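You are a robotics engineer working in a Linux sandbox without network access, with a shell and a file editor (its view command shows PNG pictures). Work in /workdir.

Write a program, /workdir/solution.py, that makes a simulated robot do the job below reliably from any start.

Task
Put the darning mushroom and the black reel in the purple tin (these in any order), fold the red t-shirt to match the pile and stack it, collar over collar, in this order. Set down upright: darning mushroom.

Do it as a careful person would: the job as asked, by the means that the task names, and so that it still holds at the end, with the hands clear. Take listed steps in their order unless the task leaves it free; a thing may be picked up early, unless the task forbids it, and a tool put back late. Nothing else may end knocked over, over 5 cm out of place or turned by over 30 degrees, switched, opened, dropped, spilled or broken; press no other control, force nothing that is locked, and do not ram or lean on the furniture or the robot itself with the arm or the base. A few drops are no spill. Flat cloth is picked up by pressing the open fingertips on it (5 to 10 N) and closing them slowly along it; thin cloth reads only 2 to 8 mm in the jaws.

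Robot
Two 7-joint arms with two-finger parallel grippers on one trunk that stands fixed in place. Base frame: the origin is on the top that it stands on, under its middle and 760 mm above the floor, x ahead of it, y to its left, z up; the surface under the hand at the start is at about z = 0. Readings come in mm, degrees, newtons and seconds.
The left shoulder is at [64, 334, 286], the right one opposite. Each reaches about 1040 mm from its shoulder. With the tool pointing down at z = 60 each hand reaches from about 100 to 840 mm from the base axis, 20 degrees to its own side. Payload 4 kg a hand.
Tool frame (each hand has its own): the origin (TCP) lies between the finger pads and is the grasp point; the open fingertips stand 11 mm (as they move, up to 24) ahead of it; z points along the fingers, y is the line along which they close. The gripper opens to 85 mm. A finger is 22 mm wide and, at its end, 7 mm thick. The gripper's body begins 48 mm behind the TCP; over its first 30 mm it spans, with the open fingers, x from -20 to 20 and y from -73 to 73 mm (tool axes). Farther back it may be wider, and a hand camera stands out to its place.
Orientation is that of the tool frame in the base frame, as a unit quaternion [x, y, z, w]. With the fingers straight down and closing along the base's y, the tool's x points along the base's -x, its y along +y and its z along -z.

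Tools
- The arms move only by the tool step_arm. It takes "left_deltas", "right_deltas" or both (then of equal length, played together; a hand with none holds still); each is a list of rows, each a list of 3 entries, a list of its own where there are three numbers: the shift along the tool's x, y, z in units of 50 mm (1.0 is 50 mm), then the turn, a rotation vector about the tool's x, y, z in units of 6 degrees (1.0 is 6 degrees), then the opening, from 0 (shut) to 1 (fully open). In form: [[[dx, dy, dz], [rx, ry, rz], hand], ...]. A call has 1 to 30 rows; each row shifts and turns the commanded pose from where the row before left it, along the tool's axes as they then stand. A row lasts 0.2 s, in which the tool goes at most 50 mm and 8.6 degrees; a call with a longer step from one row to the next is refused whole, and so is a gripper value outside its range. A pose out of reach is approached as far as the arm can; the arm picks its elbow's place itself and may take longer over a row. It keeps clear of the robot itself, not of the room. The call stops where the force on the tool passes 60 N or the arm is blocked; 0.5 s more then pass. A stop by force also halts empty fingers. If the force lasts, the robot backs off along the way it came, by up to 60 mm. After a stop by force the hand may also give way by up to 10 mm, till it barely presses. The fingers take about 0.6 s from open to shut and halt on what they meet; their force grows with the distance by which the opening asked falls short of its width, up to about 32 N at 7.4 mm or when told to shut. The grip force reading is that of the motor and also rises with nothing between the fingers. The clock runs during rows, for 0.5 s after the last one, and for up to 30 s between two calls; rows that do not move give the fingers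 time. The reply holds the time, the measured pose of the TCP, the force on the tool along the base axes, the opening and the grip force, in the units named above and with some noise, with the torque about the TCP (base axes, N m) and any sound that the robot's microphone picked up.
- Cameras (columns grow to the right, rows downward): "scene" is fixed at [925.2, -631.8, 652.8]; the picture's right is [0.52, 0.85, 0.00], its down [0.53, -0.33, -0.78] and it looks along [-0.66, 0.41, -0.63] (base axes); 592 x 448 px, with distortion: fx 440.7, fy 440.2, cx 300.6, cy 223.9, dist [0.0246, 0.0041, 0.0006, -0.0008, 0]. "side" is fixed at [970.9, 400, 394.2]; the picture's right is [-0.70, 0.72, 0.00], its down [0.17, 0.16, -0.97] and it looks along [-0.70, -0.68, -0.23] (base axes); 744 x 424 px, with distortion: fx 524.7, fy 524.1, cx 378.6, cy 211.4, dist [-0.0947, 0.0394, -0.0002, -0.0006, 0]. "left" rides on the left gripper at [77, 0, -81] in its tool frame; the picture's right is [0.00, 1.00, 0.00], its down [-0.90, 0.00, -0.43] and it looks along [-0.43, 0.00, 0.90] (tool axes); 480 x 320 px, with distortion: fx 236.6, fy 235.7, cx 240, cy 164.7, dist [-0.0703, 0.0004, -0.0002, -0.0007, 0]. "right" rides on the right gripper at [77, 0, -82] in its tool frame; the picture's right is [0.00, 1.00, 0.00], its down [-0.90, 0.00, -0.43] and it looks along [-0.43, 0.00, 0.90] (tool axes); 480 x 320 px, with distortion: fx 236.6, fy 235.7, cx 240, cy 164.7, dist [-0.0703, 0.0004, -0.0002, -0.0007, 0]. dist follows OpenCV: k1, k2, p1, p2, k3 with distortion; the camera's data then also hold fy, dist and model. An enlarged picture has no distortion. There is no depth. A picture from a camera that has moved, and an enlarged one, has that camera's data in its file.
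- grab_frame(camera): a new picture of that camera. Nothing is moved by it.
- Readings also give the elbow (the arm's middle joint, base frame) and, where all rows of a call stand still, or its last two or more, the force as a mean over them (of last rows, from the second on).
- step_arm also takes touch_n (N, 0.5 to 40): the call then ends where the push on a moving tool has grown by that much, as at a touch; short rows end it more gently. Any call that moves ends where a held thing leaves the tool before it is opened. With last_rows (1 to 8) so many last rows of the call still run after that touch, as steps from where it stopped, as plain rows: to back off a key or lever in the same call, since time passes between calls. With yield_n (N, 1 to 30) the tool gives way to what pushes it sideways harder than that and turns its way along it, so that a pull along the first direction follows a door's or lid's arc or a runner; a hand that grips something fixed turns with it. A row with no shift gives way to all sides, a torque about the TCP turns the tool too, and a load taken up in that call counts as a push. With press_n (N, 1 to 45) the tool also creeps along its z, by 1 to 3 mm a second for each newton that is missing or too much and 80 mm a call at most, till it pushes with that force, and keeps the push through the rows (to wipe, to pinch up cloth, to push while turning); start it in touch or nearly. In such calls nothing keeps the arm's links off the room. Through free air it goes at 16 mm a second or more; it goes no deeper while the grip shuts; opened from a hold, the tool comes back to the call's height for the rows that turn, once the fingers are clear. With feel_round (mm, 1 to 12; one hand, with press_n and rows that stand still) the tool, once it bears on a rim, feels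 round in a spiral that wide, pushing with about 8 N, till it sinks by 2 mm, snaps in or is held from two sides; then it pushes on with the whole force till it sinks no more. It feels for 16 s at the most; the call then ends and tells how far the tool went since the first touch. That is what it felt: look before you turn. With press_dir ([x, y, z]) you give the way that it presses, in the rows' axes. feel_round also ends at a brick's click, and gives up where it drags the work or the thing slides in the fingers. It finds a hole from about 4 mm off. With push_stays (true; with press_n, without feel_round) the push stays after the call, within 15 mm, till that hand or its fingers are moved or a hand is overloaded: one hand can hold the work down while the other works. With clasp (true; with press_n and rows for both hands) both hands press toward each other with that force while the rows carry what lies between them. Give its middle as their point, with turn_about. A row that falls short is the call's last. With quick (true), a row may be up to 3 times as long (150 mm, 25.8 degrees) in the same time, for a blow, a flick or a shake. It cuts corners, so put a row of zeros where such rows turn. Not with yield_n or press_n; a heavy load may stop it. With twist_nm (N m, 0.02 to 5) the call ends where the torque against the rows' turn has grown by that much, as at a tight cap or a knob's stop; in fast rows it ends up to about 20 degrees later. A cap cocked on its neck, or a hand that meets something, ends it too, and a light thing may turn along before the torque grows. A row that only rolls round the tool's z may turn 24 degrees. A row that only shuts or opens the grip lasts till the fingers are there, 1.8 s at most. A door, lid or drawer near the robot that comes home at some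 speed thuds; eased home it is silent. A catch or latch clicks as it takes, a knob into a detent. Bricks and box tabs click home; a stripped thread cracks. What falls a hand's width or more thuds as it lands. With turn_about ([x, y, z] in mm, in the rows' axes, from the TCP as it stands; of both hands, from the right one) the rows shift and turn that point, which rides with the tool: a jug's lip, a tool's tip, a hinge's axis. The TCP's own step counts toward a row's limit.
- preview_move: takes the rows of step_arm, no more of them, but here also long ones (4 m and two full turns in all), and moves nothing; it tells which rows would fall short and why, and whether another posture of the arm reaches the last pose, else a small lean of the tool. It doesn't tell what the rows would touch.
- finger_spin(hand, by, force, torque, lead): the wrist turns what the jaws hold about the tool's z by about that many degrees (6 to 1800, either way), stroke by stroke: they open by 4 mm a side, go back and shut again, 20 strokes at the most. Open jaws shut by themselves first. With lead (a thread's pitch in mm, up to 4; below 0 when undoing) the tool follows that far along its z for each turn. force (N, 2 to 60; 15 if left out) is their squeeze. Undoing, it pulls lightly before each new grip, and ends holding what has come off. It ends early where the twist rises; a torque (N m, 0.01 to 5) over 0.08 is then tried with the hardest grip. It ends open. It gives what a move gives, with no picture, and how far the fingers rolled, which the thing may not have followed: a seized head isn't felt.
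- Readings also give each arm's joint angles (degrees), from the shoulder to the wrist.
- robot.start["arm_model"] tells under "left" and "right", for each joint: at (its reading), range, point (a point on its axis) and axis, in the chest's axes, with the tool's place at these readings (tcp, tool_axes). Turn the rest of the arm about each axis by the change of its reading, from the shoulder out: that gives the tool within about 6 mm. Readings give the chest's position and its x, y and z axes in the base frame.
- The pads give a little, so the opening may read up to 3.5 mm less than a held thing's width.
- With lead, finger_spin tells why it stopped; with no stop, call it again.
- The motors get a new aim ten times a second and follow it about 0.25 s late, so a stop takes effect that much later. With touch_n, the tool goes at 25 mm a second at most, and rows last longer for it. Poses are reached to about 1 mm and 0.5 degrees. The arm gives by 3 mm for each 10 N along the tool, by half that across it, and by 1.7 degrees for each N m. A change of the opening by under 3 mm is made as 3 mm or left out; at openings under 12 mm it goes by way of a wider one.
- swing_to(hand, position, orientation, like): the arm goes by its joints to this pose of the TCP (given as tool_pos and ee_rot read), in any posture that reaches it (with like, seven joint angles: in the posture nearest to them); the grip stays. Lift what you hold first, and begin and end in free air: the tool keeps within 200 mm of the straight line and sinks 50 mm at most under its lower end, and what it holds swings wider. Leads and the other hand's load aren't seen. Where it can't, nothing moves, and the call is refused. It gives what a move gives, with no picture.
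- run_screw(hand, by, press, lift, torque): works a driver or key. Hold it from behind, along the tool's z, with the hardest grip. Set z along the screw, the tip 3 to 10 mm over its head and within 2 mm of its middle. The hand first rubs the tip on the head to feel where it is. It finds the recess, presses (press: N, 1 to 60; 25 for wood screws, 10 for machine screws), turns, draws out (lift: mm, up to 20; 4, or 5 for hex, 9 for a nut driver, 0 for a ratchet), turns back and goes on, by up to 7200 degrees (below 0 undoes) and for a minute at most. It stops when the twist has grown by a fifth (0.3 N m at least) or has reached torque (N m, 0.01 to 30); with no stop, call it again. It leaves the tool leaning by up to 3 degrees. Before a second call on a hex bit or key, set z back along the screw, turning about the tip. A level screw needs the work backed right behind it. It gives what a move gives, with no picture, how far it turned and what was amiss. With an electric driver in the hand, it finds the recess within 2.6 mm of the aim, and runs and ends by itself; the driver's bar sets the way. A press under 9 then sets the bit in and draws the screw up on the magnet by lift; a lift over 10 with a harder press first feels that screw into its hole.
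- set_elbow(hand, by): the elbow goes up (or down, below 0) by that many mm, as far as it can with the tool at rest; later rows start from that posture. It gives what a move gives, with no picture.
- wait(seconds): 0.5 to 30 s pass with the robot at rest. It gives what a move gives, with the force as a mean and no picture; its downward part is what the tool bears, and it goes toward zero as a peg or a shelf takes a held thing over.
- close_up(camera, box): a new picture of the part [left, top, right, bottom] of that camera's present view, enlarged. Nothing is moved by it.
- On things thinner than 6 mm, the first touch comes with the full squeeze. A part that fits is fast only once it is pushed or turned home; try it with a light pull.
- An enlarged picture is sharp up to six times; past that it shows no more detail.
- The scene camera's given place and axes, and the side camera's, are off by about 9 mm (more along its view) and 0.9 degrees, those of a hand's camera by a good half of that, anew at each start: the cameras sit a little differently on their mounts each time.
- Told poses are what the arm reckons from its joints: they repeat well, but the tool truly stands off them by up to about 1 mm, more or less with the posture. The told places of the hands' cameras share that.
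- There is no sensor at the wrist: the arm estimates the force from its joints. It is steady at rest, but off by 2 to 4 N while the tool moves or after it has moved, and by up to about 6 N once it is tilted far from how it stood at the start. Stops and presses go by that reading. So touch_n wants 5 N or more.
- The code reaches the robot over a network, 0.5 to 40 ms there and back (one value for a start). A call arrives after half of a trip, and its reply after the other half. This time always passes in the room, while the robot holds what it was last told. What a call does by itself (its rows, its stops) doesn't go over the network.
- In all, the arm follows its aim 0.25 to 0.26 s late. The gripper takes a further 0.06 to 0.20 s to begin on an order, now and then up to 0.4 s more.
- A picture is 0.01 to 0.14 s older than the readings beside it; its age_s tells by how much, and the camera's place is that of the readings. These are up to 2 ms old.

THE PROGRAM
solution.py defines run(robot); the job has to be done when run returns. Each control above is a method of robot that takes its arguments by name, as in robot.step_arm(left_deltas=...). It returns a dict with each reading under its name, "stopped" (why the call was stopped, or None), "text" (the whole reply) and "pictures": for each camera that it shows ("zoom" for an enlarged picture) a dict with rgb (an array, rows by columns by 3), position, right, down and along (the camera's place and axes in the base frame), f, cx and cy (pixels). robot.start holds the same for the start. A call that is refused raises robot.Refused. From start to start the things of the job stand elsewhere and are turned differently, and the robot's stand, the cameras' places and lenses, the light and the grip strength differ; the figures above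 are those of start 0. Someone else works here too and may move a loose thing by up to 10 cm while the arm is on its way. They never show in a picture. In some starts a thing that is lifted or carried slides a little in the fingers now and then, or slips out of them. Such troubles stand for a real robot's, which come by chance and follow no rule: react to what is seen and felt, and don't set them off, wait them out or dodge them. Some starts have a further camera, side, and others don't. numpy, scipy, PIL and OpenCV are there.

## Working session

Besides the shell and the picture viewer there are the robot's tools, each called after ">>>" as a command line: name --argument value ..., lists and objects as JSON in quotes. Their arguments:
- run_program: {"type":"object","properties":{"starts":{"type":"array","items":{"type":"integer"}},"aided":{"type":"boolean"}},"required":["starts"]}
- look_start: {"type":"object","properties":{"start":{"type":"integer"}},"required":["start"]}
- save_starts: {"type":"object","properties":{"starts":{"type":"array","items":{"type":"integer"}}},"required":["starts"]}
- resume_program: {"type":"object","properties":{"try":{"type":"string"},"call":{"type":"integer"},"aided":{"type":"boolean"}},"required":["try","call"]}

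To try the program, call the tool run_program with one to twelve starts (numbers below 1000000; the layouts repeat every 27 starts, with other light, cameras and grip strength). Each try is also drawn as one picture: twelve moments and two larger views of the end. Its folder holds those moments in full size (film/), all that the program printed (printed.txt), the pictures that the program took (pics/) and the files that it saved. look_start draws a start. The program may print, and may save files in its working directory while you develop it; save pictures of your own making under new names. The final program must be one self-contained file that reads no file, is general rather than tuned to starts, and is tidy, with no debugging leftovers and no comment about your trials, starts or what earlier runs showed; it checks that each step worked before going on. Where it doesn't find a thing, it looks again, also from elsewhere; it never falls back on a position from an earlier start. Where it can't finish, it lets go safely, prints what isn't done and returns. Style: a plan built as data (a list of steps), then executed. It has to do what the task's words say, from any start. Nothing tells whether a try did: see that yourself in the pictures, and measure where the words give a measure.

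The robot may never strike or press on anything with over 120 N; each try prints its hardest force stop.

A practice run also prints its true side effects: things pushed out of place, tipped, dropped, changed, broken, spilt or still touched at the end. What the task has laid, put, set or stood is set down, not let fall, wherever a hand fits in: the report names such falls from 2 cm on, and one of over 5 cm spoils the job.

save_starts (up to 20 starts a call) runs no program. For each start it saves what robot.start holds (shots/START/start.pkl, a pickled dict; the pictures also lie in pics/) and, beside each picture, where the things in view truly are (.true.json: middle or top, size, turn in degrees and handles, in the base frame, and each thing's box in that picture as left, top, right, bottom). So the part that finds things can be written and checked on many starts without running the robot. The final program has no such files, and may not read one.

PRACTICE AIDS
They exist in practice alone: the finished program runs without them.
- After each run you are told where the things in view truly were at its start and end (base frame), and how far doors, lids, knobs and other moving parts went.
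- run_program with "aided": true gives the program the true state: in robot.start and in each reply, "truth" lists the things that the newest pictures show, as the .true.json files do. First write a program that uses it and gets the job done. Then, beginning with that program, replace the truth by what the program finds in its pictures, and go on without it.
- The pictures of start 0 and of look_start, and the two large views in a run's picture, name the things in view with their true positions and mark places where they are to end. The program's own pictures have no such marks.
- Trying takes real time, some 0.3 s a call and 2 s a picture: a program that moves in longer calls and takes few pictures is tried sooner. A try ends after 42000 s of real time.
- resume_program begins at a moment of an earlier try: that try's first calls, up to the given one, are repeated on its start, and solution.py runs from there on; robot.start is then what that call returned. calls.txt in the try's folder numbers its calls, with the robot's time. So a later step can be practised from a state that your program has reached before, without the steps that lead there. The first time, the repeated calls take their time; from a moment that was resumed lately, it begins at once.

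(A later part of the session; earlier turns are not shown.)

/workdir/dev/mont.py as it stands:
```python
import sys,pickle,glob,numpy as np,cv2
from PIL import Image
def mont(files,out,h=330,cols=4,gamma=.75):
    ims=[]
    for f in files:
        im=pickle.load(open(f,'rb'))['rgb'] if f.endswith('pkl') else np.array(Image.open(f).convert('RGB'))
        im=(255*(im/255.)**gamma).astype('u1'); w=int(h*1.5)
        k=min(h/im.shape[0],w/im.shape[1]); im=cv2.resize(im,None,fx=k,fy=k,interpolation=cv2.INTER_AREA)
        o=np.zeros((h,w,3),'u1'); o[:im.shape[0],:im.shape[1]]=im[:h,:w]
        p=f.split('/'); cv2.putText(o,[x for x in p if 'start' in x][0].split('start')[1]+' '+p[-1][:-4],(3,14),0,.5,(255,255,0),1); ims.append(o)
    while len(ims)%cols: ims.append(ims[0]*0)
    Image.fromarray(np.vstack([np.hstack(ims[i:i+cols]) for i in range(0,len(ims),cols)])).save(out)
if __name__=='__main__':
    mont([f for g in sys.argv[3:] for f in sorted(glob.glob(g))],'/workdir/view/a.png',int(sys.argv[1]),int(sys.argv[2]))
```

>>> run_program --starts '[0,1,3,4,5,8,9,11,13,16,19,25]' --aided true

```text
start 0: the program ran to its end; ended at 72 s after 42 calls; force stops 0; side effects: none; picture: runs/010_start0/film.png
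truly, at the start (base frame, mm): darning mushroom middle [199.0, -119.0, 41.0], turned 135.0 degrees; purple tin top [311.0, -191.0, 13.0], turned 135.0 degrees; black reel middle [221.0, -47.0, 29.0], turned 135.0 degrees; red t-shirt middle [683.0, -362.0, 32.0], its own corners (two of the hem, then the upper outer ends) [[736.0, -303.0, 1.0], [691.0, -360.0, 1.0], [579.0, -328.0, 1.0], [776.0, -378.0, 1.0]], the middle of its top edge [608.0, -406.0, 5.0], 20% lying open; bottle cap middle [351.0, -717.0, 185.0], turned 147.0 degrees; folded yellow t-shirt middle [441.0, -11.0, 40.0], turned 136.0 degrees; water bottle middle [351.0, -717.0, 94.0], turned 147.0 degrees; folded teal t-shirt middle [436.0, -5.0, 19.0], turned 134.0 degrees; white pile board middle [438.0, -7.0, 5.0], turned 135.0 degrees; crumpled tissue middle [320.0, -629.0, 8.0], its own corners [[343.0, -640.0, 0.0], [324.0, -607.0, 0.0], [301.0, -620.0, 0.0], [315.0, -656.0, 0.0]], 56% lying open; butterfly ornament middle [111.0, -741.0, 295.0], turned 135.0 degrees; tub lid middle [339.0, -834.0, 115.0], turned 139.0 degrees; purple tin middle [311.0, -191.0, 27.0], turned 135.0 degrees; bead loop middle [456.0, -751.0, 5.0], turned to 0.0 degrees (shut -35.0, open 35.0); door key middle [491.0, -755.0, 7.0], turned to 0.0 degrees (shut -35.0, open 35.0); blue door tag middle [511.0, -753.0, 4.0], turned to -0.0 degrees (shut -35.0, open 35.0)
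truly, at the end (base frame, mm): darning mushroom middle [329.0, -216.0, 45.0], turned 134.0 degrees; purple tin top [311.0, -191.0, 13.0], turned 135.0 degrees; black reel middle [280.0, -173.0, 33.0], turned 141.0 degrees; red t-shirt middle [683.0, -362.0, 32.0], its own corners (two of the hem, then the upper outer ends) [[736.0, -303.0, 1.0], [691.0, -360.0, 1.0], [579.0, -328.0, 1.0], [776.0, -378.0, 1.0]], the middle of its top edge [608.0, -406.0, 5.0], 20% lying open; purple tin middle [311.0, -191.0, 27.0], turned 135.0 degrees; small work board middle [272.0, -152.0, 5.0], turned 135.0 degrees; folded yellow t-shirt middle [441.0, -11.0, 40.0], turned 136.0 degrees; folded teal t-shirt middle [436.0, -5.0, 19.0], turned 134.0 degrees; thread spool middle [56.0, -201.0, 12.0], turned -151.0 degrees; white pile board middle [438.0, -7.0, 5.0], turned 135.0 degrees; wrist strap middle [67.0, 109.0, 2.0]; bottle cap middle [351.0, -717.0, 185.0], turned 147.0 degrees; charging cable plug middle [19.0, 87.0, 3.0], turned 171.0 degrees
truly, parts that move: bead loop turns from -35 (shut) to 35 (open) degrees: 0 at the start, 0 to 0 on the way, 0 at the end; door key turns from -35 (shut) to 35 (open) degrees: 0 at the start, 0 to 0 on the way, 0 at the end; blue door tag turns from -35 (shut) to 35 (open) degrees: -0 at the start, -0 to -0 on the way, -0 at the end; black door tag turns from -35 (shut) to 35 (open) degrees: -0 at the start, -0 to -0 on the way, -0 at the end
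all steps are done

start 1: the program ran to its end; ended at 92 s after 63 calls; force stops 0; side effects: none; picture: runs/010_start1/film.png
truly, at the start (base frame, mm): darning mushroom middle [157.0, 375.0, 41.0], turned 90.0 degrees; purple tin top [185.0, 245.0, 13.0], turned 90.0 degrees; black reel middle [223.0, 410.0, 29.0], turned 90.0 degrees; red t-shirt middle [333.0, -121.0, 32.0], its own corners (two of the hem, then the upper outer ends) [[254.0, -125.0, 1.0], [326.0, -116.0, 1.0], [382.0, -219.0, 1.0], [278.0, -44.0, 1.0]], the middle of its top edge [417.0, -143.0, 5.0], 20% lying open; folded yellow t-shirt middle [404.0, 280.0, 40.0], turned 91.0 degrees; folded teal t-shirt middle [405.0, 288.0, 19.0], turned 89.0 degrees; white pile board middle [405.0, 285.0, 5.0], turned 90.0 degrees; wrist strap middle [224.0, 630.0, 2.0]; small work board middle [185.0, 300.0, 5.0], turned 90.0 degrees; charging cable plug middle [175.0, 648.0, 3.0], turned 126.0 degrees; purple tin middle [185.0, 245.0, 27.0], turned 90.0 degrees
truly, at the end (base frame, mm): darning mushroom middle [180.0, 215.0, 45.0], turned 90.0 degrees; purple tin top [185.0, 245.0, 13.0], turned 90.0 degrees; black reel middle [223.0, 410.0, 29.0], turned 90.0 degrees; red t-shirt middle [333.0, -121.0, 32.0], its own corners (two of the hem, then the upper outer ends) [[254.0, -125.0, 1.0], [326.0, -116.0, 1.0], [382.0, -219.0, 1.0], [278.0, -44.0, 1.0]], the middle of its top edge [417.0, -143.0, 5.0], 20% lying open
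put the darning mushroom in the tin: the darning mushroom is not seen standing in the tin
put the darning mushroom in the tin: the darning mushroom is not where it was seen
put the black reel in the tin: a hand did not reach its pose
all steps are done

start 3: the program ran to its end; ended at 139 s after 85 calls; force stops 0; side effects: none; picture: runs/010_start3/film.png
truly, at the start (base frame, mm): darning mushroom middle [242.0, -165.0, 41.0], turned 133.0 degrees; purple tin top [351.0, -242.0, 13.0], turned 133.0 degrees; black reel middle [267.0, -95.0, 29.0], turned 133.0 degrees; red t-shirt middle [674.0, -345.0, 32.0], its own corners (two of the hem, then the upper outer ends) [[622.0, -404.0, 1.0], [666.0, -347.0, 1.0], [779.0, -379.0, 1.0], [581.0, -329.0, 1.0]], the middle of its top edge [749.0, -301.0, 5.0], 20% lying open; bottle cap middle [351.0, -717.0, 185.0], turned 147.0 degrees; folded yellow t-shirt middle [446.0, -8.0, 40.0], turned 135.0 degrees; folded teal t-shirt middle [441.0, 0.0, 19.0], turned 132.0 degrees; water bottle middle [351.0, -717.0, 94.0], turned 147.0 degrees; crumpled tissue middle [320.0, -629.0, 8.0], its own corners [[343.0, -640.0, 0.0], [324.0, -607.0, 0.0], [301.0, -620.0, 0.0], [315.0, -656.0, 0.0]], 56% lying open; white pile board middle [444.0, -3.0, 5.0], turned 134.0 degrees; purple tin middle [351.0, -242.0, 27.0], turned 133.0 degrees; butterfly ornament middle [111.0, -741.0, 295.0], turned 135.0 degrees; small work board middle [314.0, -202.0, 5.0], turned 133.0 degrees; aerial cable end middle [-10.0, -599.0, 363.0]; tissue pack middle [210.0, -715.0, 26.0]; tub lid middle [339.0, -834.0, 115.0], turned 139.0 degrees
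truly, at the end (base frame, mm): darning mushroom middle [330.0, -221.0, 45.0], turned 133.0 degrees; purple tin top [351.0, -242.0, 13.0], turned 133.0 degrees; black reel middle [267.0, -95.0, 29.0], turned 133.0 degrees; red t-shirt middle [674.0, -345.0, 32.0], its own corners (two of the hem, then the upper outer ends) [[622.0, -404.0, 1.0], [666.0, -347.0, 1.0], [779.0, -379.0, 1.0], [581.0, -329.0, 1.0]], the middle of its top edge [749.0, -301.0, 5.0], 20% lying open; folded yellow t-shirt middle [432.0, -8.0, 40.0], turned 136.0 degrees; folded teal t-shirt middle [420.0, -18.0, 19.0], turned 127.0 degrees; white pile board middle [444.0, -3.0, 5.0], turned 134.0 degrees; small work board middle [314.0, -202.0, 5.0], turned 133.0 degrees; purple tin middle [351.0, -242.0, 27.0], turned 133.0 degrees; thread spool middle [56.0, -201.0, 12.0], turned -151.0 degrees; wrist strap middle [67.0, 109.0, 2.0]; bottle cap middle [351.0, -717.0, 185.0], turned 147.0 degrees; charging cable plug middle [19.0, 87.0, 3.0], turned 171.0 degrees
truly, parts that move: bead loop turns from -35 (shut) to 35 (open) degrees: 0 at the start, 0 to 0 on the way, 0 at the end; door key turns from -35 (shut) to 35 (open) degrees: 0 at the start, 0 to 0 on the way, 0 at the end
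put the black reel in the tin: stopped in row 1 (left hand): the held thing left the tool; the commanded pose is now the measured one
put the black reel in the tin: stopped in row 3 (left hand): the held thing left the tool; the commanded pose is now the measured one
put the black reel in the tin: stopped in row 4 (left hand): the held thing left the tool; the commanded pose is now the measured one
put the black reel in the tin: stopped in row 1 (left hand): the held thing left the tool; the commanded pose is now the measured one
not done: put the black reel in the tin

start 4: the program ran to its end; ended at 134 s after 95 calls; force stops 0; side effects: none; picture: runs/010_start4/film.png
truly, at the start (base frame, mm): darning mushroom middle [199.0, -119.0, 41.0], turned 135.0 degrees; purple tin top [311.0, -191.0, 13.0], turned 135.0 degrees; black reel middle [221.0, -47.0, 29.0], turned 135.0 degrees; red t-shirt middle [683.0, -362.0, 32.0], its own corners (two of the hem, then the upper outer ends) [[736.0, -303.0, 1.0], [691.0, -360.0, 1.0], [579.0, -328.0, 1.0], [776.0, -378.0, 1.0]], the middle of its top edge [608.0, -406.0, 5.0], 20% lying open; bottle cap middle [351.0, -717.0, 185.0], turned 147.0 degrees; water bottle middle [351.0, -717.0, 94.0], turned 147.0 degrees; folded yellow t-shirt middle [424.0, 10.0, 40.0], turned 138.0 degrees; butterfly ornament middle [111.0, -741.0, 295.0], turned 135.0 degrees; crumpled tissue middle [320.0, -629.0, 8.0], its own corners [[343.0, -640.0, 0.0], [324.0, -607.0, 0.0], [301.0, -620.0, 0.0], [315.0, -656.0, 0.0]], 56% lying open; folded teal t-shirt middle [418.0, 14.0, 19.0], turned 136.0 degrees; white pile board middle [421.0, 15.0, 5.0], turned 137.0 degrees; aerial cable end middle [-10.0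, -599.0, 363.0]; tub lid middle [339.0, -834.0, 115.0], turned 139.0 degrees; purple tin middle [311.0, -191.0, 27.0], turned 135.0 degrees; tissue pack middle [210.0, -715.0, 26.0]; small work board middle [272.0, -152.0, 5.0], turned 135.0 degrees
truly, at the end (base frame, mm): darning mushroom middle [334.0, -217.0, 45.0], turned 135.0 degrees; purple tin top [311.0, -191.0, 13.0], turned 135.0 degrees; black reel middle [221.0, -47.0, 29.0], turned 135.0 degrees; red t-shirt middle [683.0, -362.0, 32.0], its own corners (two of the hem, then the upper outer ends) [[736.0, -303.0, 1.0], [691.0, -360.0, 1.0], [579.0, -328.0, 1.0], [776.0, -378.0, 1.0]], the middle of its top edge [608.0, -406.0, 5.0], 20% lying open; folded yellow t-shirt middle [424.0, 10.0, 40.0], turned 138.0 degrees
truly, parts that move: bead loop turns from -35 (shut) to 35 (open) degrees: 0 at the start, 0 to 0 on the way, 0 at the end; door key turns from -35 (shut) to 35 (open) degrees: 0 at the start, 0 to 0 on the way, 0 at the end; blue door tag turns from -35 (shut) to 35 (open) degrees: -0 at the start, -0 to -0 on the way, -0 at the end
put the darning mushroom in the tin: the darning mushroom is not seen standing in the tin
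put the black reel in the tin: the black reel is not where it was seen
put the black reel in the tin: the black reel is not where it was seen
put the black reel in the tin: the black reel is not where it was seen
put the black reel in the tin: the black reel is not in the fingers
not done: put the black reel in the tin

start 5: the program ran to its end; ended at 103 s after 76 calls; force stops 0; side effects: none; picture: runs/010_start5/film.png
truly, at the start (base frame, mm): darning mushroom middle [157.0, 375.0, 41.0], turned 90.0 degrees; purple tin top [185.0, 245.0, 13.0], turned 90.0 degrees; black reel middle [223.0, 410.0, 29.0], turned 90.0 degrees; red t-shirt middle [333.0, -121.0, 32.0], its own corners (two of the hem, then the upper outer ends) [[254.0, -125.0, 1.0], [326.0, -116.0, 1.0], [382.0, -219.0, 1.0], [278.0, -44.0, 1.0]], the middle of its top edge [417.0, -143.0, 5.0], 20% lying open; folded yellow t-shirt middle [404.0, 280.0, 40.0], turned 91.0 degrees; wrist strap middle [224.0, 630.0, 2.0]; folded teal t-shirt middle [405.0, 289.0, 19.0], turned 89.0 degrees; white pile board middle [405.0, 285.0, 5.0], turned 90.0 degrees; charging cable plug middle [175.0, 648.0, 3.0], turned 126.0 degrees; power bank middle [139.0, 715.0, 12.0], turned 80.0 degrees; purple tin middle [185.0, 245.0, 27.0], turned 90.0 degrees
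truly, at the end (base frame, mm): darning mushroom middle [186.0, 212.0, 45.0], turned 75.0 degrees; purple tin top [185.0, 245.0, 13.0], turned 90.0 degrees; black reel middle [223.0, 410.0, 29.0], turned 90.0 degrees; red t-shirt middle [333.0, -121.0, 32.0], its own corners (two of the hem, then the upper outer ends) [[254.0, -125.0, 1.0], [326.0, -116.0, 1.0], [382.0, -219.0, 1.0], [278.0, -44.0, 1.0]], the middle of its top edge [417.0, -143.0, 5.0], 20% lying open; power bank button middle [195.0, 742.0, 12.0], slid to -0.0 (shut 0.0, open 1.0); power bank middle [139.0, 715.0, 12.0], turned 80.0 degrees; charging cable plug middle [175.0, 648.0, 3.0], turned 126.0 degrees; wrist strap middle [224.0, 630.0, 2.0]; charging cable middle [35.0, 709.0, 14.0]; insulated flask middle [-128.0, 703.0, 61.0], turned 82.0 degrees; thread spool middle [-3.0, 418.0, 12.0], turned 164.0 degrees
truly, parts that move: cream card box lid turns from 90 (shut) to 0 (open) degrees: 0 at the start, 0 to 0 on the way, 0 at the end; cream card box back wall turns from 90 (shut) to 0 (open) degrees: -0 at the start, -0 to -0 on the way, -0 at the end; power bank button slides from 0 (shut) to 1 (open) mm: -0 at the start, -0 to -0 on the way, -0 at the end; wipes pack lid turns from 0 (shut) to 150 (open) degrees: -0 at the start, -0 to -0 on the way, -0 at the end
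put the black reel in the tin: the black reel is not where it was seen
put the black reel in the tin: the black reel is not where it was seen
put the black reel in the tin: the black reel is not where it was seen
put the black reel in the tin: the black reel is not where it was seen
not done: put the black reel in the tin

start 8: the program ran to its end; ended at 141 s after 94 calls; force stops 0; side effects: none; picture: runs/010_start8/film.png
truly, at the start (base frame, mm): darning mushroom middle [199.0, -119.0, 41.0], turned 135.0 degrees; purple tin top [311.0, -191.0, 13.0], turned 135.0 degrees; black reel middle [221.0, -47.0, 29.0], turned 135.0 degrees; red t-shirt middle [688.0, -363.0, 35.0], its own corners (two of the hem, then the upper outer ends) [[714.0, -398.0, 1.0], [665.0, -377.0, 2.0], [600.0, -288.0, 1.0], [757.0, -350.0, 1.0]], the middle of its top edge [668.0, -341.0, 56.0], 18% lying open; bottle cap middle [351.0, -717.0, 185.0], turned 147.0 degrees; water bottle middle [351.0, -717.0, 94.0], turned 147.0 degrees; folded yellow t-shirt middle [443.0, -7.0, 40.0], turned 134.0 degrees; butterfly ornament middle [111.0, -741.0, 295.0], turned 135.0 degrees; folded teal t-shirt middle [437.0, 1.0, 19.0], turned 132.0 degrees; crumpled tissue middle [320.0, -629.0, 8.0], its own corners [[343.0, -640.0, 0.0], [324.0, -607.0, 0.0], [301.0, -620.0, 0.0], [315.0, -656.0, 0.0]], 56% lying open; white pile board middle [441.0, -3.0, 5.0], turned 133.0 degrees; tub lid middle [339.0, -834.0, 115.0], turned 139.0 degrees; aerial cable end middle [-10.0, -599.0, 363.0]; purple tin middle [311.0, -191.0, 27.0], turned 135.0 degrees; tissue pack middle [210.0, -715.0, 26.0]; small work board middle [272.0, -152.0, 5.0], turned 135.0 degrees
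truly, at the end (base frame, mm): darning mushroom middle [335.0, -216.0, 45.0], turned 135.0 degrees; purple tin top [311.0, -191.0, 13.0], turned 135.0 degrees; black reel middle [221.0, -47.0, 29.0], turned 135.0 degrees; red t-shirt middle [688.0, -363.0, 35.0], its own corners (two of the hem, then the upper outer ends) [[714.0, -398.0, 1.0], [665.0, -377.0, 2.0], [600.0, -288.0, 1.0], [757.0, -350.0, 1.0]], the middle of its top edge [668.0, -341.0, 56.0], 18% lying open; folded yellow t-shirt middle [443.0, -7.0, 40.0], turned 134.0 degrees; folded teal t-shirt middle [437.0, 1.0, 19.0], turned 132.0 degrees; white pile board middle [441.0, -3.0, 5.0], turned 133.0 degrees; wrist strap middle [67.0, 109.0, 2.0]; bottle cap middle [351.0, -717.0, 185.0], turned 147.0 degrees
truly, parts that move: bead loop turns from -35 (shut) to 35 (open) degrees: 0 at the start, 0 to 0 on the way, 0 at the end; door key turns from -35 (shut) to 35 (open) degrees: 0 at the start, 0 to 0 on the way, 0 at the end; blue door tag turns from -35 (shut) to 35 (open) degrees: -0 at the start, -0 to -0 on the way, -0 at the end; cream card box back wall turns from 90 (shut) to 0 (open) degrees: -0 at the start, -0 to -0 on the way, -0 at the end
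put the black reel in the tin: the black reel is not where it was seen
put the black reel in the tin: the black reel is not in the fingers
put the black reel in the tin: the black reel is not where it was seen
put the black reel in the tin: the black reel is not in the fingers
not done: put the black reel in the tin

start 9: the program ran to its end; ended at 137 s after 93 calls; force stops 0; side effects: none; picture: runs/010_start9/film.png
truly, at the start (base frame, mm): darning mushroom middle [199.0, -119.0, 41.0], turned 135.0 degrees; purple tin top [311.0, -191.0, 13.0], turned 135.0 degrees; black reel middle [221.0, -47.0, 29.0], turned 135.0 degrees; red t-shirt middle [688.0, -363.0, 35.0], its own corners (two of the hem, then the upper outer ends) [[714.0, -398.0, 1.0], [665.0, -377.0, 2.0], [600.0, -288.0, 1.0], [757.0, -350.0, 1.0]], the middle of its top edge [668.0, -341.0, 56.0], 18% lying open; bottle cap middle [351.0, -717.0, 185.0], turned 147.0 degrees; folded yellow t-shirt middle [436.0, 5.0, 40.0], turned 136.0 degrees; water bottle middle [351.0, -717.0, 94.0], turned 147.0 degrees; folded teal t-shirt middle [431.0, 11.0, 19.0], turned 134.0 degrees; crumpled tissue middle [320.0, -629.0, 8.0], its own corners [[343.0, -640.0, 0.0], [324.0, -607.0, 0.0], [301.0, -620.0, 0.0], [315.0, -656.0, 0.0]], 56% lying open; white pile board middle [433.0, 9.0, 5.0], turned 135.0 degrees; butterfly ornament middle [111.0, -741.0, 295.0], turned 135.0 degrees; tub lid middle [339.0, -834.0, 115.0], turned 139.0 degrees; bead loop middle [456.0, -751.0, 5.0], turned to 0.0 degrees (shut -35.0, open 35.0); purple tin middle [311.0, -191.0, 27.0], turned 135.0 degrees; door key middle [491.0, -755.0, 7.0], turned to 0.0 degrees (shut -35.0, open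 35.0); blue door tag middle [511.0, -753.0, 4.0], turned to -0.0 degrees (shut -35.0, open 35.0)
truly, at the end (base frame, mm): darning mushroom middle [330.0, -216.0, 45.0], turned 132.0 degrees; purple tin top [311.0, -191.0, 13.0], turned 135.0 degrees; black reel middle [285.0, -161.0, 33.0], turned 136.0 degrees; red t-shirt middle [688.0, -363.0, 35.0], its own corners (two of the hem, then the upper outer ends) [[714.0, -398.0, 1.0], [665.0, -377.0, 2.0], [600.0, -288.0, 1.0], [757.0, -350.0, 1.0]], the middle of its top edge [668.0, -341.0, 56.0], 18% lying open; purple tin middle [311.0, -191.0, 27.0], turned 135.0 degrees; small work board middle [272.0, -152.0, 5.0], turned 135.0 degrees; folded yellow t-shirt middle [442.0, 4.0, 40.0], turned 134.0 degrees; folded teal t-shirt middle [422.0, 3.0, 19.0], turned 133.0 degrees; white pile board middle [434.0, 9.0, 5.0], turned 135.0 degrees; thread spool middle [56.0, -201.0, 12.0], turned -151.0 degrees; wrist strap middle [67.0, 109.0, 2.0]; bottle cap middle [351.0, -717.0, 185.0], turned 147.0 degrees; charging cable plug middle [19.0, 87.0, 3.0], turned 171.0 degrees
truly, parts that move: bead loop turns from -35 (shut) to 35 (open) degrees: 0 at the start, 0 to 0 on the way, 0 at the end; door key turns from -35 (shut) to 35 (open) degrees: 0 at the start, 0 to 0 on the way, 0 at the end; blue door tag turns from -35 (shut) to 35 (open) degrees: -0 at the start, -0 to -0 on the way, -0 at the end; cellar key turns from -35 (shut) to 35 (open) degrees: 0 at the start, 0 to 0 on the way, 0 at the end
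put the darning mushroom in the tin: the tin is out of sight
put the black reel in the tin: the black reel is not where it was seen
put the black reel in the tin: stopped in row 1 (left hand): the held thing left the tool; the commanded pose is now the measured one
put the black reel in the tin: the black reel is not where it was seen
put the black reel in the tin: the black reel is not seen standing in the tin
not done: put the black reel in the tin

start 11: the program ran to its end; ended at 112 s after 83 calls; force stops 0; side effects: darning mushroom was let fall 3 cm into its place; picture: runs/010_start11/film.png
truly, at the start (base frame, mm): darning mushroom middle [153.0, 176.0, 41.0], turned 88.0 degrees; purple tin top [177.0, 45.0, 13.0], turned 88.0 degrees; black reel middle [221.0, 209.0, 29.0], turned 88.0 degrees; red t-shirt middle [331.0, -343.0, 35.0], its own corners (two of the hem, then the upper outer ends) [[323.0, -387.0, 1.0], [303.0, -337.0, 2.0], [321.0, -227.0, 1.0], [388.0, -382.0, 1.0]], the middle of its top edge [331.0, -313.0, 56.0], 18% lying open; folded yellow t-shirt middle [410.0, 73.0, 40.0], turned 93.0 degrees; folded teal t-shirt middle [409.0, 80.0, 19.0], turned 90.0 degrees; white pile board middle [411.0, 78.0, 5.0], turned 92.0 degrees; purple tin middle [177.0, 45.0, 27.0], turned 88.0 degrees; small work board middle [179.0, 100.0, 5.0], turned 88.0 degrees
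truly, at the end (base frame, mm): darning mushroom middle [174.0, 78.0, 45.0], turned 73.0 degrees; purple tin top [177.0, 45.0, 13.0], turned 88.0 degrees; black reel middle [171.0, 6.0, 33.0], turned 91.0 degrees; red t-shirt middle [331.0, -343.0, 35.0], its own corners (two of the hem, then the upper outer ends) [[323.0, -387.0, 1.0], [303.0, -337.0, 2.0], [321.0, -227.0, 1.0], [388.0, -382.0, 1.0]], the middle of its top edge [331.0, -313.0, 56.0], 18% lying open; bottle cap middle [-159.0, -355.0, 185.0], turned 102.0 degrees
truly, parts that move: power bank button slides from 0 (shut) to 1 (open) mm: -0 at the start, -0 to -0 on the way, -0 at the end
put the darning mushroom in the tin: the tin is out of sight
put the black reel in the tin: stopped in row 1 (left hand): the held thing left the tool; the commanded pose is now the measured one
put the black reel in the tin: stopped in row 1 (left hand): the held thing left the tool; the commanded pose is now the measured one
all steps are done

start 13: the program ran to its end; ended at 112 s after 80 calls; force stops 2, the hardest at 60 N; side effects: none; picture: runs/010_start13/film.png
truly, at the start (base frame, mm): darning mushroom middle [199.0, -119.0, 41.0], turned 135.0 degrees; purple tin top [311.0, -191.0, 13.0], turned 135.0 degrees; black reel middle [221.0, -47.0, 29.0], turned 135.0 degrees; red t-shirt middle [688.0, -363.0, 35.0], its own corners (two of the hem, then the upper outer ends) [[714.0, -398.0, 1.0], [665.0, -377.0, 2.0], [600.0, -288.0, 1.0], [757.0, -350.0, 1.0]], the middle of its top edge [668.0, -341.0, 56.0], 18% lying open; bottle cap middle [351.0, -717.0, 185.0], turned 147.0 degrees; water bottle middle [351.0, -717.0, 94.0], turned 147.0 degrees; butterfly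 ornament middle [112.0, -741.0, 295.0], turned 135.0 degrees; folded yellow t-shirt middle [442.0, -2.0, 40.0], turned 136.0 degrees; crumpled tissue middle [320.0, -629.0, 8.0], its own corners [[343.0, -640.0, 0.0], [324.0, -607.0, 0.0], [301.0, -620.0, 0.0], [315.0, -656.0, 0.0]], 56% lying open; tub lid middle [339.0, -834.0, 115.0], turned 139.0 degrees; folded teal t-shirt middle [437.0, 5.0, 19.0], turned 134.0 degrees; white pile board middle [440.0, 3.0, 5.0], turned 135.0 degrees; aerial cable end middle [-10.0, -599.0, 363.0]; tissue pack middle [210.0, -715.0, 26.0]; bead loop middle [456.0, -751.0, 5.0], turned to 0.0 degrees (shut -35.0, open 35.0); purple tin middle [311.0, -191.0, 27.0], turned 135.0 degrees
truly, at the end (base frame, mm): darning mushroom middle [333.0, -214.0, 45.0], turned 135.0 degrees; purple tin top [311.0, -191.0, 13.0], turned 135.0 degrees; black reel middle [221.0, -47.0, 29.0], turned 135.0 degrees; red t-shirt middle [688.0, -363.0, 35.0], its own corners (two of the hem, then the upper outer ends) [[714.0, -398.0, 1.0], [665.0, -377.0, 2.0], [600.0, -288.0, 1.0], [757.0, -350.0, 1.0]], the middle of its top edge [668.0, -341.0, 56.0], 18% lying open; folded yellow t-shirt middle [440.0, -7.0, 40.0], turned 134.0 degrees; folded teal t-shirt middle [424.0, -5.0, 19.0], turned 133.0 degrees; purple tin middle [311.0, -191.0, 27.0], turned 135.0 degrees; small work board middle [272.0, -152.0, 5.0], turned 135.0 degrees; white pile board middle [440.0, 3.0, 5.0], turned 135.0 degrees; thread spool middle [56.0, -201.0, 12.0], turned -151.0 degrees; wrist strap middle [67.0, 109.0, 2.0]; bottle cap middle [351.0, -717.0, 185.0], turned 147.0 degrees; charging cable plug middle [19.0, 87.0, 3.0], turned 171.0 degrees
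truly, parts that move: bead loop turns from -35 (shut) to 35 (open) degrees: 0 at the start, 0 to 0 on the way, 0 at the end; door key turns from -35 (shut) to 35 (open) degrees: 0 at the start, 0 to 0 on the way, 0 at the end; blue door tag turns from -35 (shut) to 35 (open) degrees: -0 at the start, -0 to -0 on the way, -0 at the end
put the black reel in the tin: stopped in row 5 (left hand): the force on the tool passed its limit at 60 N (the readings are from after the stop); the commanded pose is now the measured one
put the black reel in the tin: stopped in row 5 (left hand): the force on the tool passed its limit at 60 N (the readings are from after the stop); the commanded pose is now the measured one
put the black reel in the tin: the black reel is not where it was seen
put the black reel in the tin: stopped in row 1 (left hand): the held thing left the tool; the commanded pose is now the measured one
not done: put the black reel in the tin

start 16: the program ran to its end; ended at 74 s after 42 calls; force stops 0; side effects: none; picture: runs/010_start16/film.png
truly, at the start (base frame, mm): darning mushroom middle [157.0, 375.0, 41.0], turned 90.0 degrees; purple tin top [185.0, 245.0, 13.0], turned 90.0 degrees; black reel middle [223.0, 410.0, 29.0], turned 90.0 degrees; red t-shirt middle [330.0, -117.0, 35.0], its own corners (two of the hem, then the upper outer ends) [[337.0, -73.0, 1.0], [357.0, -123.0, 2.0], [340.0, -232.0, 1.0], [272.0, -77.0, 1.0]], the middle of its top edge [330.0, -146.0, 57.0], 18% lying open; folded yellow t-shirt middle [404.0, 280.0, 40.0], turned 91.0 degrees; wrist strap middle [224.0, 630.0, 2.0]; folded teal t-shirt middle [405.0, 289.0, 19.0], turned 89.0 degrees; white pile board middle [405.0, 285.0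, 5.0], turned 90.0 degrees; purple tin middle [185.0, 245.0, 27.0], turned 90.0 degrees; charging cable plug middle [175.0, 648.0, 3.0], turned 126.0 degrees; power bank middle [139.0, 715.0, 12.0], turned 80.0 degrees; small work board middle [185.0, 300.0, 5.0], turned 90.0 degrees
truly, at the end (base frame, mm): darning mushroom middle [185.0, 211.0, 45.0], turned 75.0 degrees; purple tin top [185.0, 245.0, 13.0], turned 90.0 degrees; black reel middle [185.0, 274.0, 33.0], turned 104.0 degrees; red t-shirt middle [330.0, -117.0, 35.0], its own corners (two of the hem, then the upper outer ends) [[337.0, -73.0, 1.0], [357.0, -123.0, 2.0], [340.0, -232.0, 1.0], [272.0, -77.0, 1.0]], the middle of its top edge [330.0, -146.0, 57.0], 18% lying open
truly, parts that move: bead loop turns from -35 (shut) to 35 (open) degrees: 0 at the start, 0 to 0 on the way, 0 at the end
all steps are done

start 19: the program ran to its end; ended at 155 s after 79 calls; force stops 0; side effects: darning mushroom was let fall 3 cm into its place; picture: runs/010_start19/film.png
truly, at the start (base frame, mm): darning mushroom middle [199.0, -119.0, 41.0], turned 135.0 degrees; purple tin top [311.0, -191.0, 13.0], turned 135.0 degrees; black reel middle [221.0, -47.0, 29.0], turned 135.0 degrees; red t-shirt middle [688.0, -363.0, 35.0], its own corners (two of the hem, then the upper outer ends) [[714.0, -398.0, 1.0], [665.0, -377.0, 2.0], [600.0, -288.0, 1.0], [757.0, -350.0, 1.0]], the middle of its top edge [668.0, -341.0, 56.0], 18% lying open; bottle cap middle [351.0, -717.0, 185.0], turned 147.0 degrees; water bottle middle [351.0, -717.0, 94.0], turned 147.0 degrees; tub lid middle [339.0, -834.0, 115.0], turned 139.0 degrees; crumpled tissue middle [320.0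, -629.0, 8.0], its own corners [[343.0, -640.0, 0.0], [324.0, -607.0, 0.0], [301.0, -620.0, 0.0], [315.0, -656.0, 0.0]], 56% lying open; folded yellow t-shirt middle [441.0, -11.0, 40.0], turned 136.0 degrees; bead loop middle [456.0, -751.0, 5.0], turned to 0.0 degrees (shut -35.0, open 35.0); door key middle [491.0, -755.0, 7.0], turned to 0.0 degrees (shut -35.0, open 35.0); butterfly ornament middle [111.0, -741.0, 295.0], turned 135.0 degrees; blue door tag middle [511.0, -753.0, 4.0], turned to -0.0 degrees (shut -35.0, open 35.0); folded teal t-shirt middle [436.0, -5.0, 19.0], turned 134.0 degrees; plastic tub middle [339.0, -834.0, 58.0], turned 139.0 degrees; bunch of keys middle [479.0, -786.0, 4.0], turned 135.0 degrees
truly, at the end (base frame, mm): darning mushroom middle [330.0, -222.0, 45.0], turned 131.0 degrees; purple tin top [311.0, -191.0, 13.0], turned 135.0 degrees; black reel middle [294.0, -169.0, 33.0], turned 136.0 degrees; red t-shirt middle [688.0, -363.0, 35.0], its own corners (two of the hem, then the upper outer ends) [[714.0, -398.0, 1.0], [665.0, -377.0, 2.0], [600.0, -288.0, 1.0], [757.0, -350.0, 1.0]], the middle of its top edge [668.0, -341.0, 56.0], 18% lying open; purple tin middle [311.0, -191.0, 27.0], turned 135.0 degrees; small work board middle [272.0, -152.0, 5.0], turned 135.0 degrees; folded yellow t-shirt middle [427.0, -3.0, 40.0], turned 142.0 degrees; folded teal t-shirt middle [415.0, -12.0, 19.0], turned 136.0 degrees; white pile board middle [439.0, -7.0, 5.0], turned 135.0 degrees; thread spool middle [56.0, -201.0, 12.0], turned -151.0 degrees; wrist strap middle [67.0, 109.0, 2.0]; bottle cap middle [351.0, -717.0, 185.0], turned 147.0 degrees; charging cable plug middle [19.0, 87.0, 3.0], turned 171.0 degrees
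truly, parts that move: bead loop turns from -35 (shut) to 35 (open) degrees: 0 at the start, 0 to 0 on the way, 0 at the end; door key turns from -35 (shut) to 35 (open) degrees: 0 at the start, 0 to 0 on the way, 0 at the end; blue door tag turns from -35 (shut) to 35 (open) degrees: -0 at the start, -0 to -0 on the way, -0 at the end; black door tag turns from -35 (shut) to 35 (open) degrees: -0 at the start, -0 to -0 on the way, -0 at the end
put the darning mushroom in the tin: the tin is out of sight
put the black reel in the tin: stopped in row 3 (left hand): the held thing left the tool; the commanded pose is now the measured one
put the black reel in the tin: stopped in row 2 (left hand): the held thing left the tool; the commanded pose is now the measured one
all steps are done

start 25: the program ran to its end; ended at 184 s after 68 calls; force stops 0; side effects: none; picture: runs/010_start25/film.png
truly, at the start (base frame, mm): darning mushroom middle [203.0, -127.0, 41.0], turned 131.0 degrees; purple tin top [309.0, -208.0, 13.0], turned 131.0 degrees; black reel middle [230.0, -58.0, 29.0], turned 131.0 degrees; red t-shirt middle [683.0, -362.0, 32.0], its own corners (two of the hem, then the upper outer ends) [[736.0, -303.0, 1.0], [691.0, -360.0, 1.0], [579.0, -328.0, 1.0], [776.0, -378.0, 1.0]], the middle of its top edge [608.0, -406.0, 5.0], 20% lying open; bottle cap middle [351.0, -717.0, 185.0], turned 147.0 degrees; water bottle middle [351.0, -717.0, 94.0], turned 147.0 degrees; crumpled tissue middle [320.0, -629.0, 8.0], its own corners [[343.0, -640.0, 0.0], [324.0, -607.0, 0.0], [301.0, -620.0, 0.0], [315.0, -656.0, 0.0]], 56% lying open; folded yellow t-shirt middle [441.0, -11.0, 40.0], turned 136.0 degrees; tub lid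 middle [339.0, -834.0, 115.0], turned 139.0 degrees; folded teal t-shirt middle [436.0, -5.0, 19.0], turned 134.0 degrees; bead loop middle [456.0, -751.0, 5.0], turned to 0.0 degrees (shut -35.0, open 35.0); door key middle [491.0, -755.0, 7.0], turned to 0.0 degrees (shut -35.0, open 35.0); butterfly ornament middle [111.0, -741.0, 295.0], turned 135.0 degrees; blue door tag middle [511.0, -753.0, 4.0], turned to -0.0 degrees (shut -35.0, open 35.0); white pile board middle [438.0, -7.0, 5.0], turned 135.0 degrees; cellar key middle [506.0, -761.0, 1.0], turned to 0.0 degrees (shut -35.0, open 35.0)
truly, at the end (base frame, mm): darning mushroom middle [330.0, -235.0, 45.0], turned 131.0 degrees; purple tin top [309.0, -208.0, 13.0], turned 131.0 degrees; black reel middle [230.0, -58.0, 29.0], turned 131.0 degrees; red t-shirt middle [683.0, -362.0, 32.0], its own corners (two of the hem, then the upper outer ends) [[736.0, -303.0, 1.0], [691.0, -360.0, 1.0], [579.0, -328.0, 1.0], [776.0, -378.0, 1.0]], the middle of its top edge [608.0, -406.0, 5.0], 20% lying open; bottle cap middle [351.0, -717.0, 185.0], turned 147.0 degrees; folded yellow t-shirt middle [431.0, -12.0, 40.0], turned 140.0 degrees; folded teal t-shirt middle [417.0, -17.0, 19.0], turned 137.0 degrees; white pile board middle [439.0, -7.0, 5.0], turned 135.0 degrees; wrist strap middle [67.0, 109.0, 2.0]; small work board middle [273.0, -166.0, 5.0], turned 131.0 degrees; water bottle middle [351.0, -717.0, 94.0], turned 147.0 degrees; charging cable plug middle [19.0, 87.0, 3.0], turned 171.0 degrees
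truly, parts that move: bead loop turns from -35 (shut) to 35 (open) degrees: 0 at the start, 0 to 0 on the way, 0 at the end; door key turns from -35 (shut) to 35 (open) degrees: 0 at the start, 0 to 0 on the way, 0 at the end; blue door tag turns from -35 (shut) to 35 (open) degrees: -0 at the start, -0 to -0 on the way, -0 at the end; cellar key turns from -35 (shut) to 35 (open) degrees: 0 at the start, 0 to 0 on the way, 0 at the end; black door tag turns from -35 (shut) to 35 (open) degrees: -0 at the start, -0 to -0 on the way, -0 at the end
put the darning mushroom in the tin: the darning mushroom is not in the fingers
put the black reel in the tin: the black reel is not in the fingers
put the black reel in the tin: stopped in row 1 (left hand): the held thing left the tool; the commanded pose is now the measured one
all steps are done
```

```bash
cd /workdir; for s in 0 1 3 4 5 8 9 11 13 16 19 25; do grep -h '^DESK\|^END' runs/010_start$s/log.txt | tr '\n' ' '; echo; done; for s in 1 3 5; do echo == $s; grep '^FIND\|^TIN\|^##' runs/010_start$s/log.txt | cut -c1-130 | head -14; done; python3 dev/mont.py 300 4 'runs/010_start1/p0*things*pkl' 'runs/010_start3/p00*things*pkl'  'runs/010_start5/p00*things*pkl' 'runs/010_start5/p01[0-3]*pkl' 'runs/010_start3/p01[0-3]*pkl'
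```

```text
DESK [436, -11] 46 [213, 179] true [441.0, -11.0, 40.0] 136.0 places 980 END t 72.3 wall 302 
DESK [405, 280] 2 [213, 173] true [404.0, 280.0, 40.0] 91.0 places 816 END t 91.7 wall 281 
DESK [450, -7] 46 [212, 178] true [446.0, -8.0, 40.0] 135.0 places 961 END t 138.5 wall 550 
DESK [427, 16] 48 [209, 175] true [424.0, 10.0, 40.0] 138.0 places 1035 END t 133.3 wall 460 
DESK [409, 274] 1 [214, 172] true [404.0, 280.0, 40.0] 91.0 places 907 END t 103.3 wall 353 
DESK [447, -4] 45 [209, 175] true [443.0, -7.0, 40.0] 134.0 places 970 END t 140.6 wall 506 
DESK [439, 4] 47 [204, 171] true [436.0, 5.0, 40.0] 136.0 places 986 END t 136.6 wall 493 
DESK [405, 75] 3 [212, 175] true [410.0, 73.0, 40.0] 93.0 places 851 END t 112.0 wall 399 
DESK [449, 3] 47 [207, 173] true [442.0, -2.0, 40.0] 136.0 places 975 END t 112.2 wall 429 
DESK [405, 284] 2 [215, 174] true [404.0, 280.0, 40.0] 91.0 places 808 END t 74.3 wall 277 
DESK [446, -14] 47 [216, 182] true [441.0, -11.0, 40.0] 136.0 places 1177 END t 155.0 wall 584 
DESK [445, -7] 47 [210, 176] true [441.0, -11.0, 40.0] 136.0 places 1066 END t 183.7 wall 713 
== 1
TIN p007_things_right.pkl [182, 243] -90 true [185.0, 245.0, 27.0] 90.0
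FIND p007_things_right.pkl darning mushroom [154, 379] 0.59 true [157.0, 375.0, 41.0] 0
FIND p007_things_right.pkl black reel [140, 380] 0.45 true [223.0, 410.0, 29.0] 0
FIND p008_approach_right.pkl darning mushroom [163, 374] 0.5 true [157.0, 375.0, 41.0] 0
TIN p009_stow_right.pkl [186, 245] -90 true [185.0, 245.0, 27.0] 90.0
FIND p010_stow_right.pkl darning mushroom [182, 215] 0.33 true [180.0, 215.0, 45.0] 0
## put the darning mushroom in the tin: the darning mushroom is not seen standing in the tin
TIN p013_things_right.pkl [182, 245] -90 true [185.0, 245.0, 27.0] 90.0
FIND p013_things_right.pkl darning mushroom [264, 162] 0.51 true [180.0, 215.0, 45.0] 0
FIND p013_things_right.pkl black reel [172, 274] 0.0 true [223.0, 410.0, 29.0] 0
FIND p014_approach_right.pkl darning mushroom [177, 216] 0.66 true [180.0, 215.0, 45.0] 0
FIND p015_approach_right.pkl darning mushroom [221, 127] 0.44 true [180.0, 215.0, 45.0] 0
FIND p016_approach_right.pkl darning mushroom [259, 182] 0.51 true [180.0, 215.0, 45.0] 0
## put the darning mushroom in the tin: the darning mushroom is not where it was seen
== 3
TIN p007_things_left.pkl [351, -245] -48 true [351.0, -242.0, 27.0] 133.0
FIND p007_things_left.pkl darning mushroom [240, -166] 0.88 true [242.0, -165.0, 41.0] 0
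FIND p007_things_left.pkl black reel [263, -103] 0.47 true [267.0, -95.0, 29.0] 0
FIND p008_approach_left.pkl darning mushroom [241, -165] 0.89 true [242.0, -165.0, 41.0] 0
TIN p009_stow_left.pkl [351, -245] -48 true [351.0, -242.0, 27.0] 133.0
FIND p010_stow_left.pkl darning mushroom [329, -221] 0.86 true [330.0, -221.0, 45.0] 0
TIN p011_things_left.pkl [353, -243] -48 true [351.0, -242.0, 27.0] 133.0
FIND p011_things_left.pkl darning mushroom [335, -225] 0.76 true [330.0, -221.0, 45.0] 0
FIND p011_things_left.pkl black reel [314, -28] 0.58 true [267.0, -95.0, 29.0] 0
FIND p012_approach_left.pkl black reel [319, -38] 0.64 true [267.0, -95.0, 29.0] 0
## put the black reel in the tin: stopped in row 1 (left hand): the held thing left the tool; the commanded pose is now the measur
TIN p015_things_left.pkl [353, -243] -45 true [351.0, -242.0, 27.0] 133.0
FIND p015_things_left.pkl darning mushroom [333, -227] 0.73 true [330.0, -221.0, 45.0] 0
FIND p015_things_left.pkl black reel [317, -34] 0.63 true [267.0, -95.0, 29.0] 0
== 5
TIN p007_things_right.pkl [182, 242] -90 true [185.0, 245.0, 27.0] 90.0
FIND p007_things_right.pkl darning mushroom [156, 372] 0.84 true [157.0, 375.0, 41.0] 0
FIND p007_things_right.pkl black reel [221, 403] 0.57 true [223.0, 410.0, 29.0] 0
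FIND p008_approach_right.pkl darning mushroom [153, 375] 0.91 true [157.0, 375.0, 41.0] 0
TIN p009_stow_right.pkl [182, 244] -90 true [185.0, 245.0, 27.0] 90.0
FIND p010_stow_right.pkl darning mushroom [182, 213] 0.85 true [186.0, 212.0, 45.0] 0
TIN p011_things_left.pkl [178, 242] -90 true [185.0, 245.0, 27.0] 90.0
FIND p011_things_left.pkl darning mushroom [178, 205] 0.8 true [186.0, 212.0, 45.0] 0
FIND p011_things_left.pkl black reel [153, 173] 0.37 true [223.0, 410.0, 29.0] 0
TIN p012_things_left.pkl [176, 242] -90 true [185.0, 245.0, 27.0] 90.0
FIND p012_things_left.pkl darning mushroom [175, 206] 0.82 true [186.0, 212.0, 45.0] 0
FIND p012_things_left.pkl black reel [456, 273] 0.0 true [223.0, 410.0, 29.0] 0
FIND p013_things_left.pkl darning mushroom [223, 624] 0.0 true [186.0, 212.0, 45.0] 0
FIND p013_things_left.pkl black reel [200, 713] 0.64 true [223.0, 410.0, 29.0] 0
```

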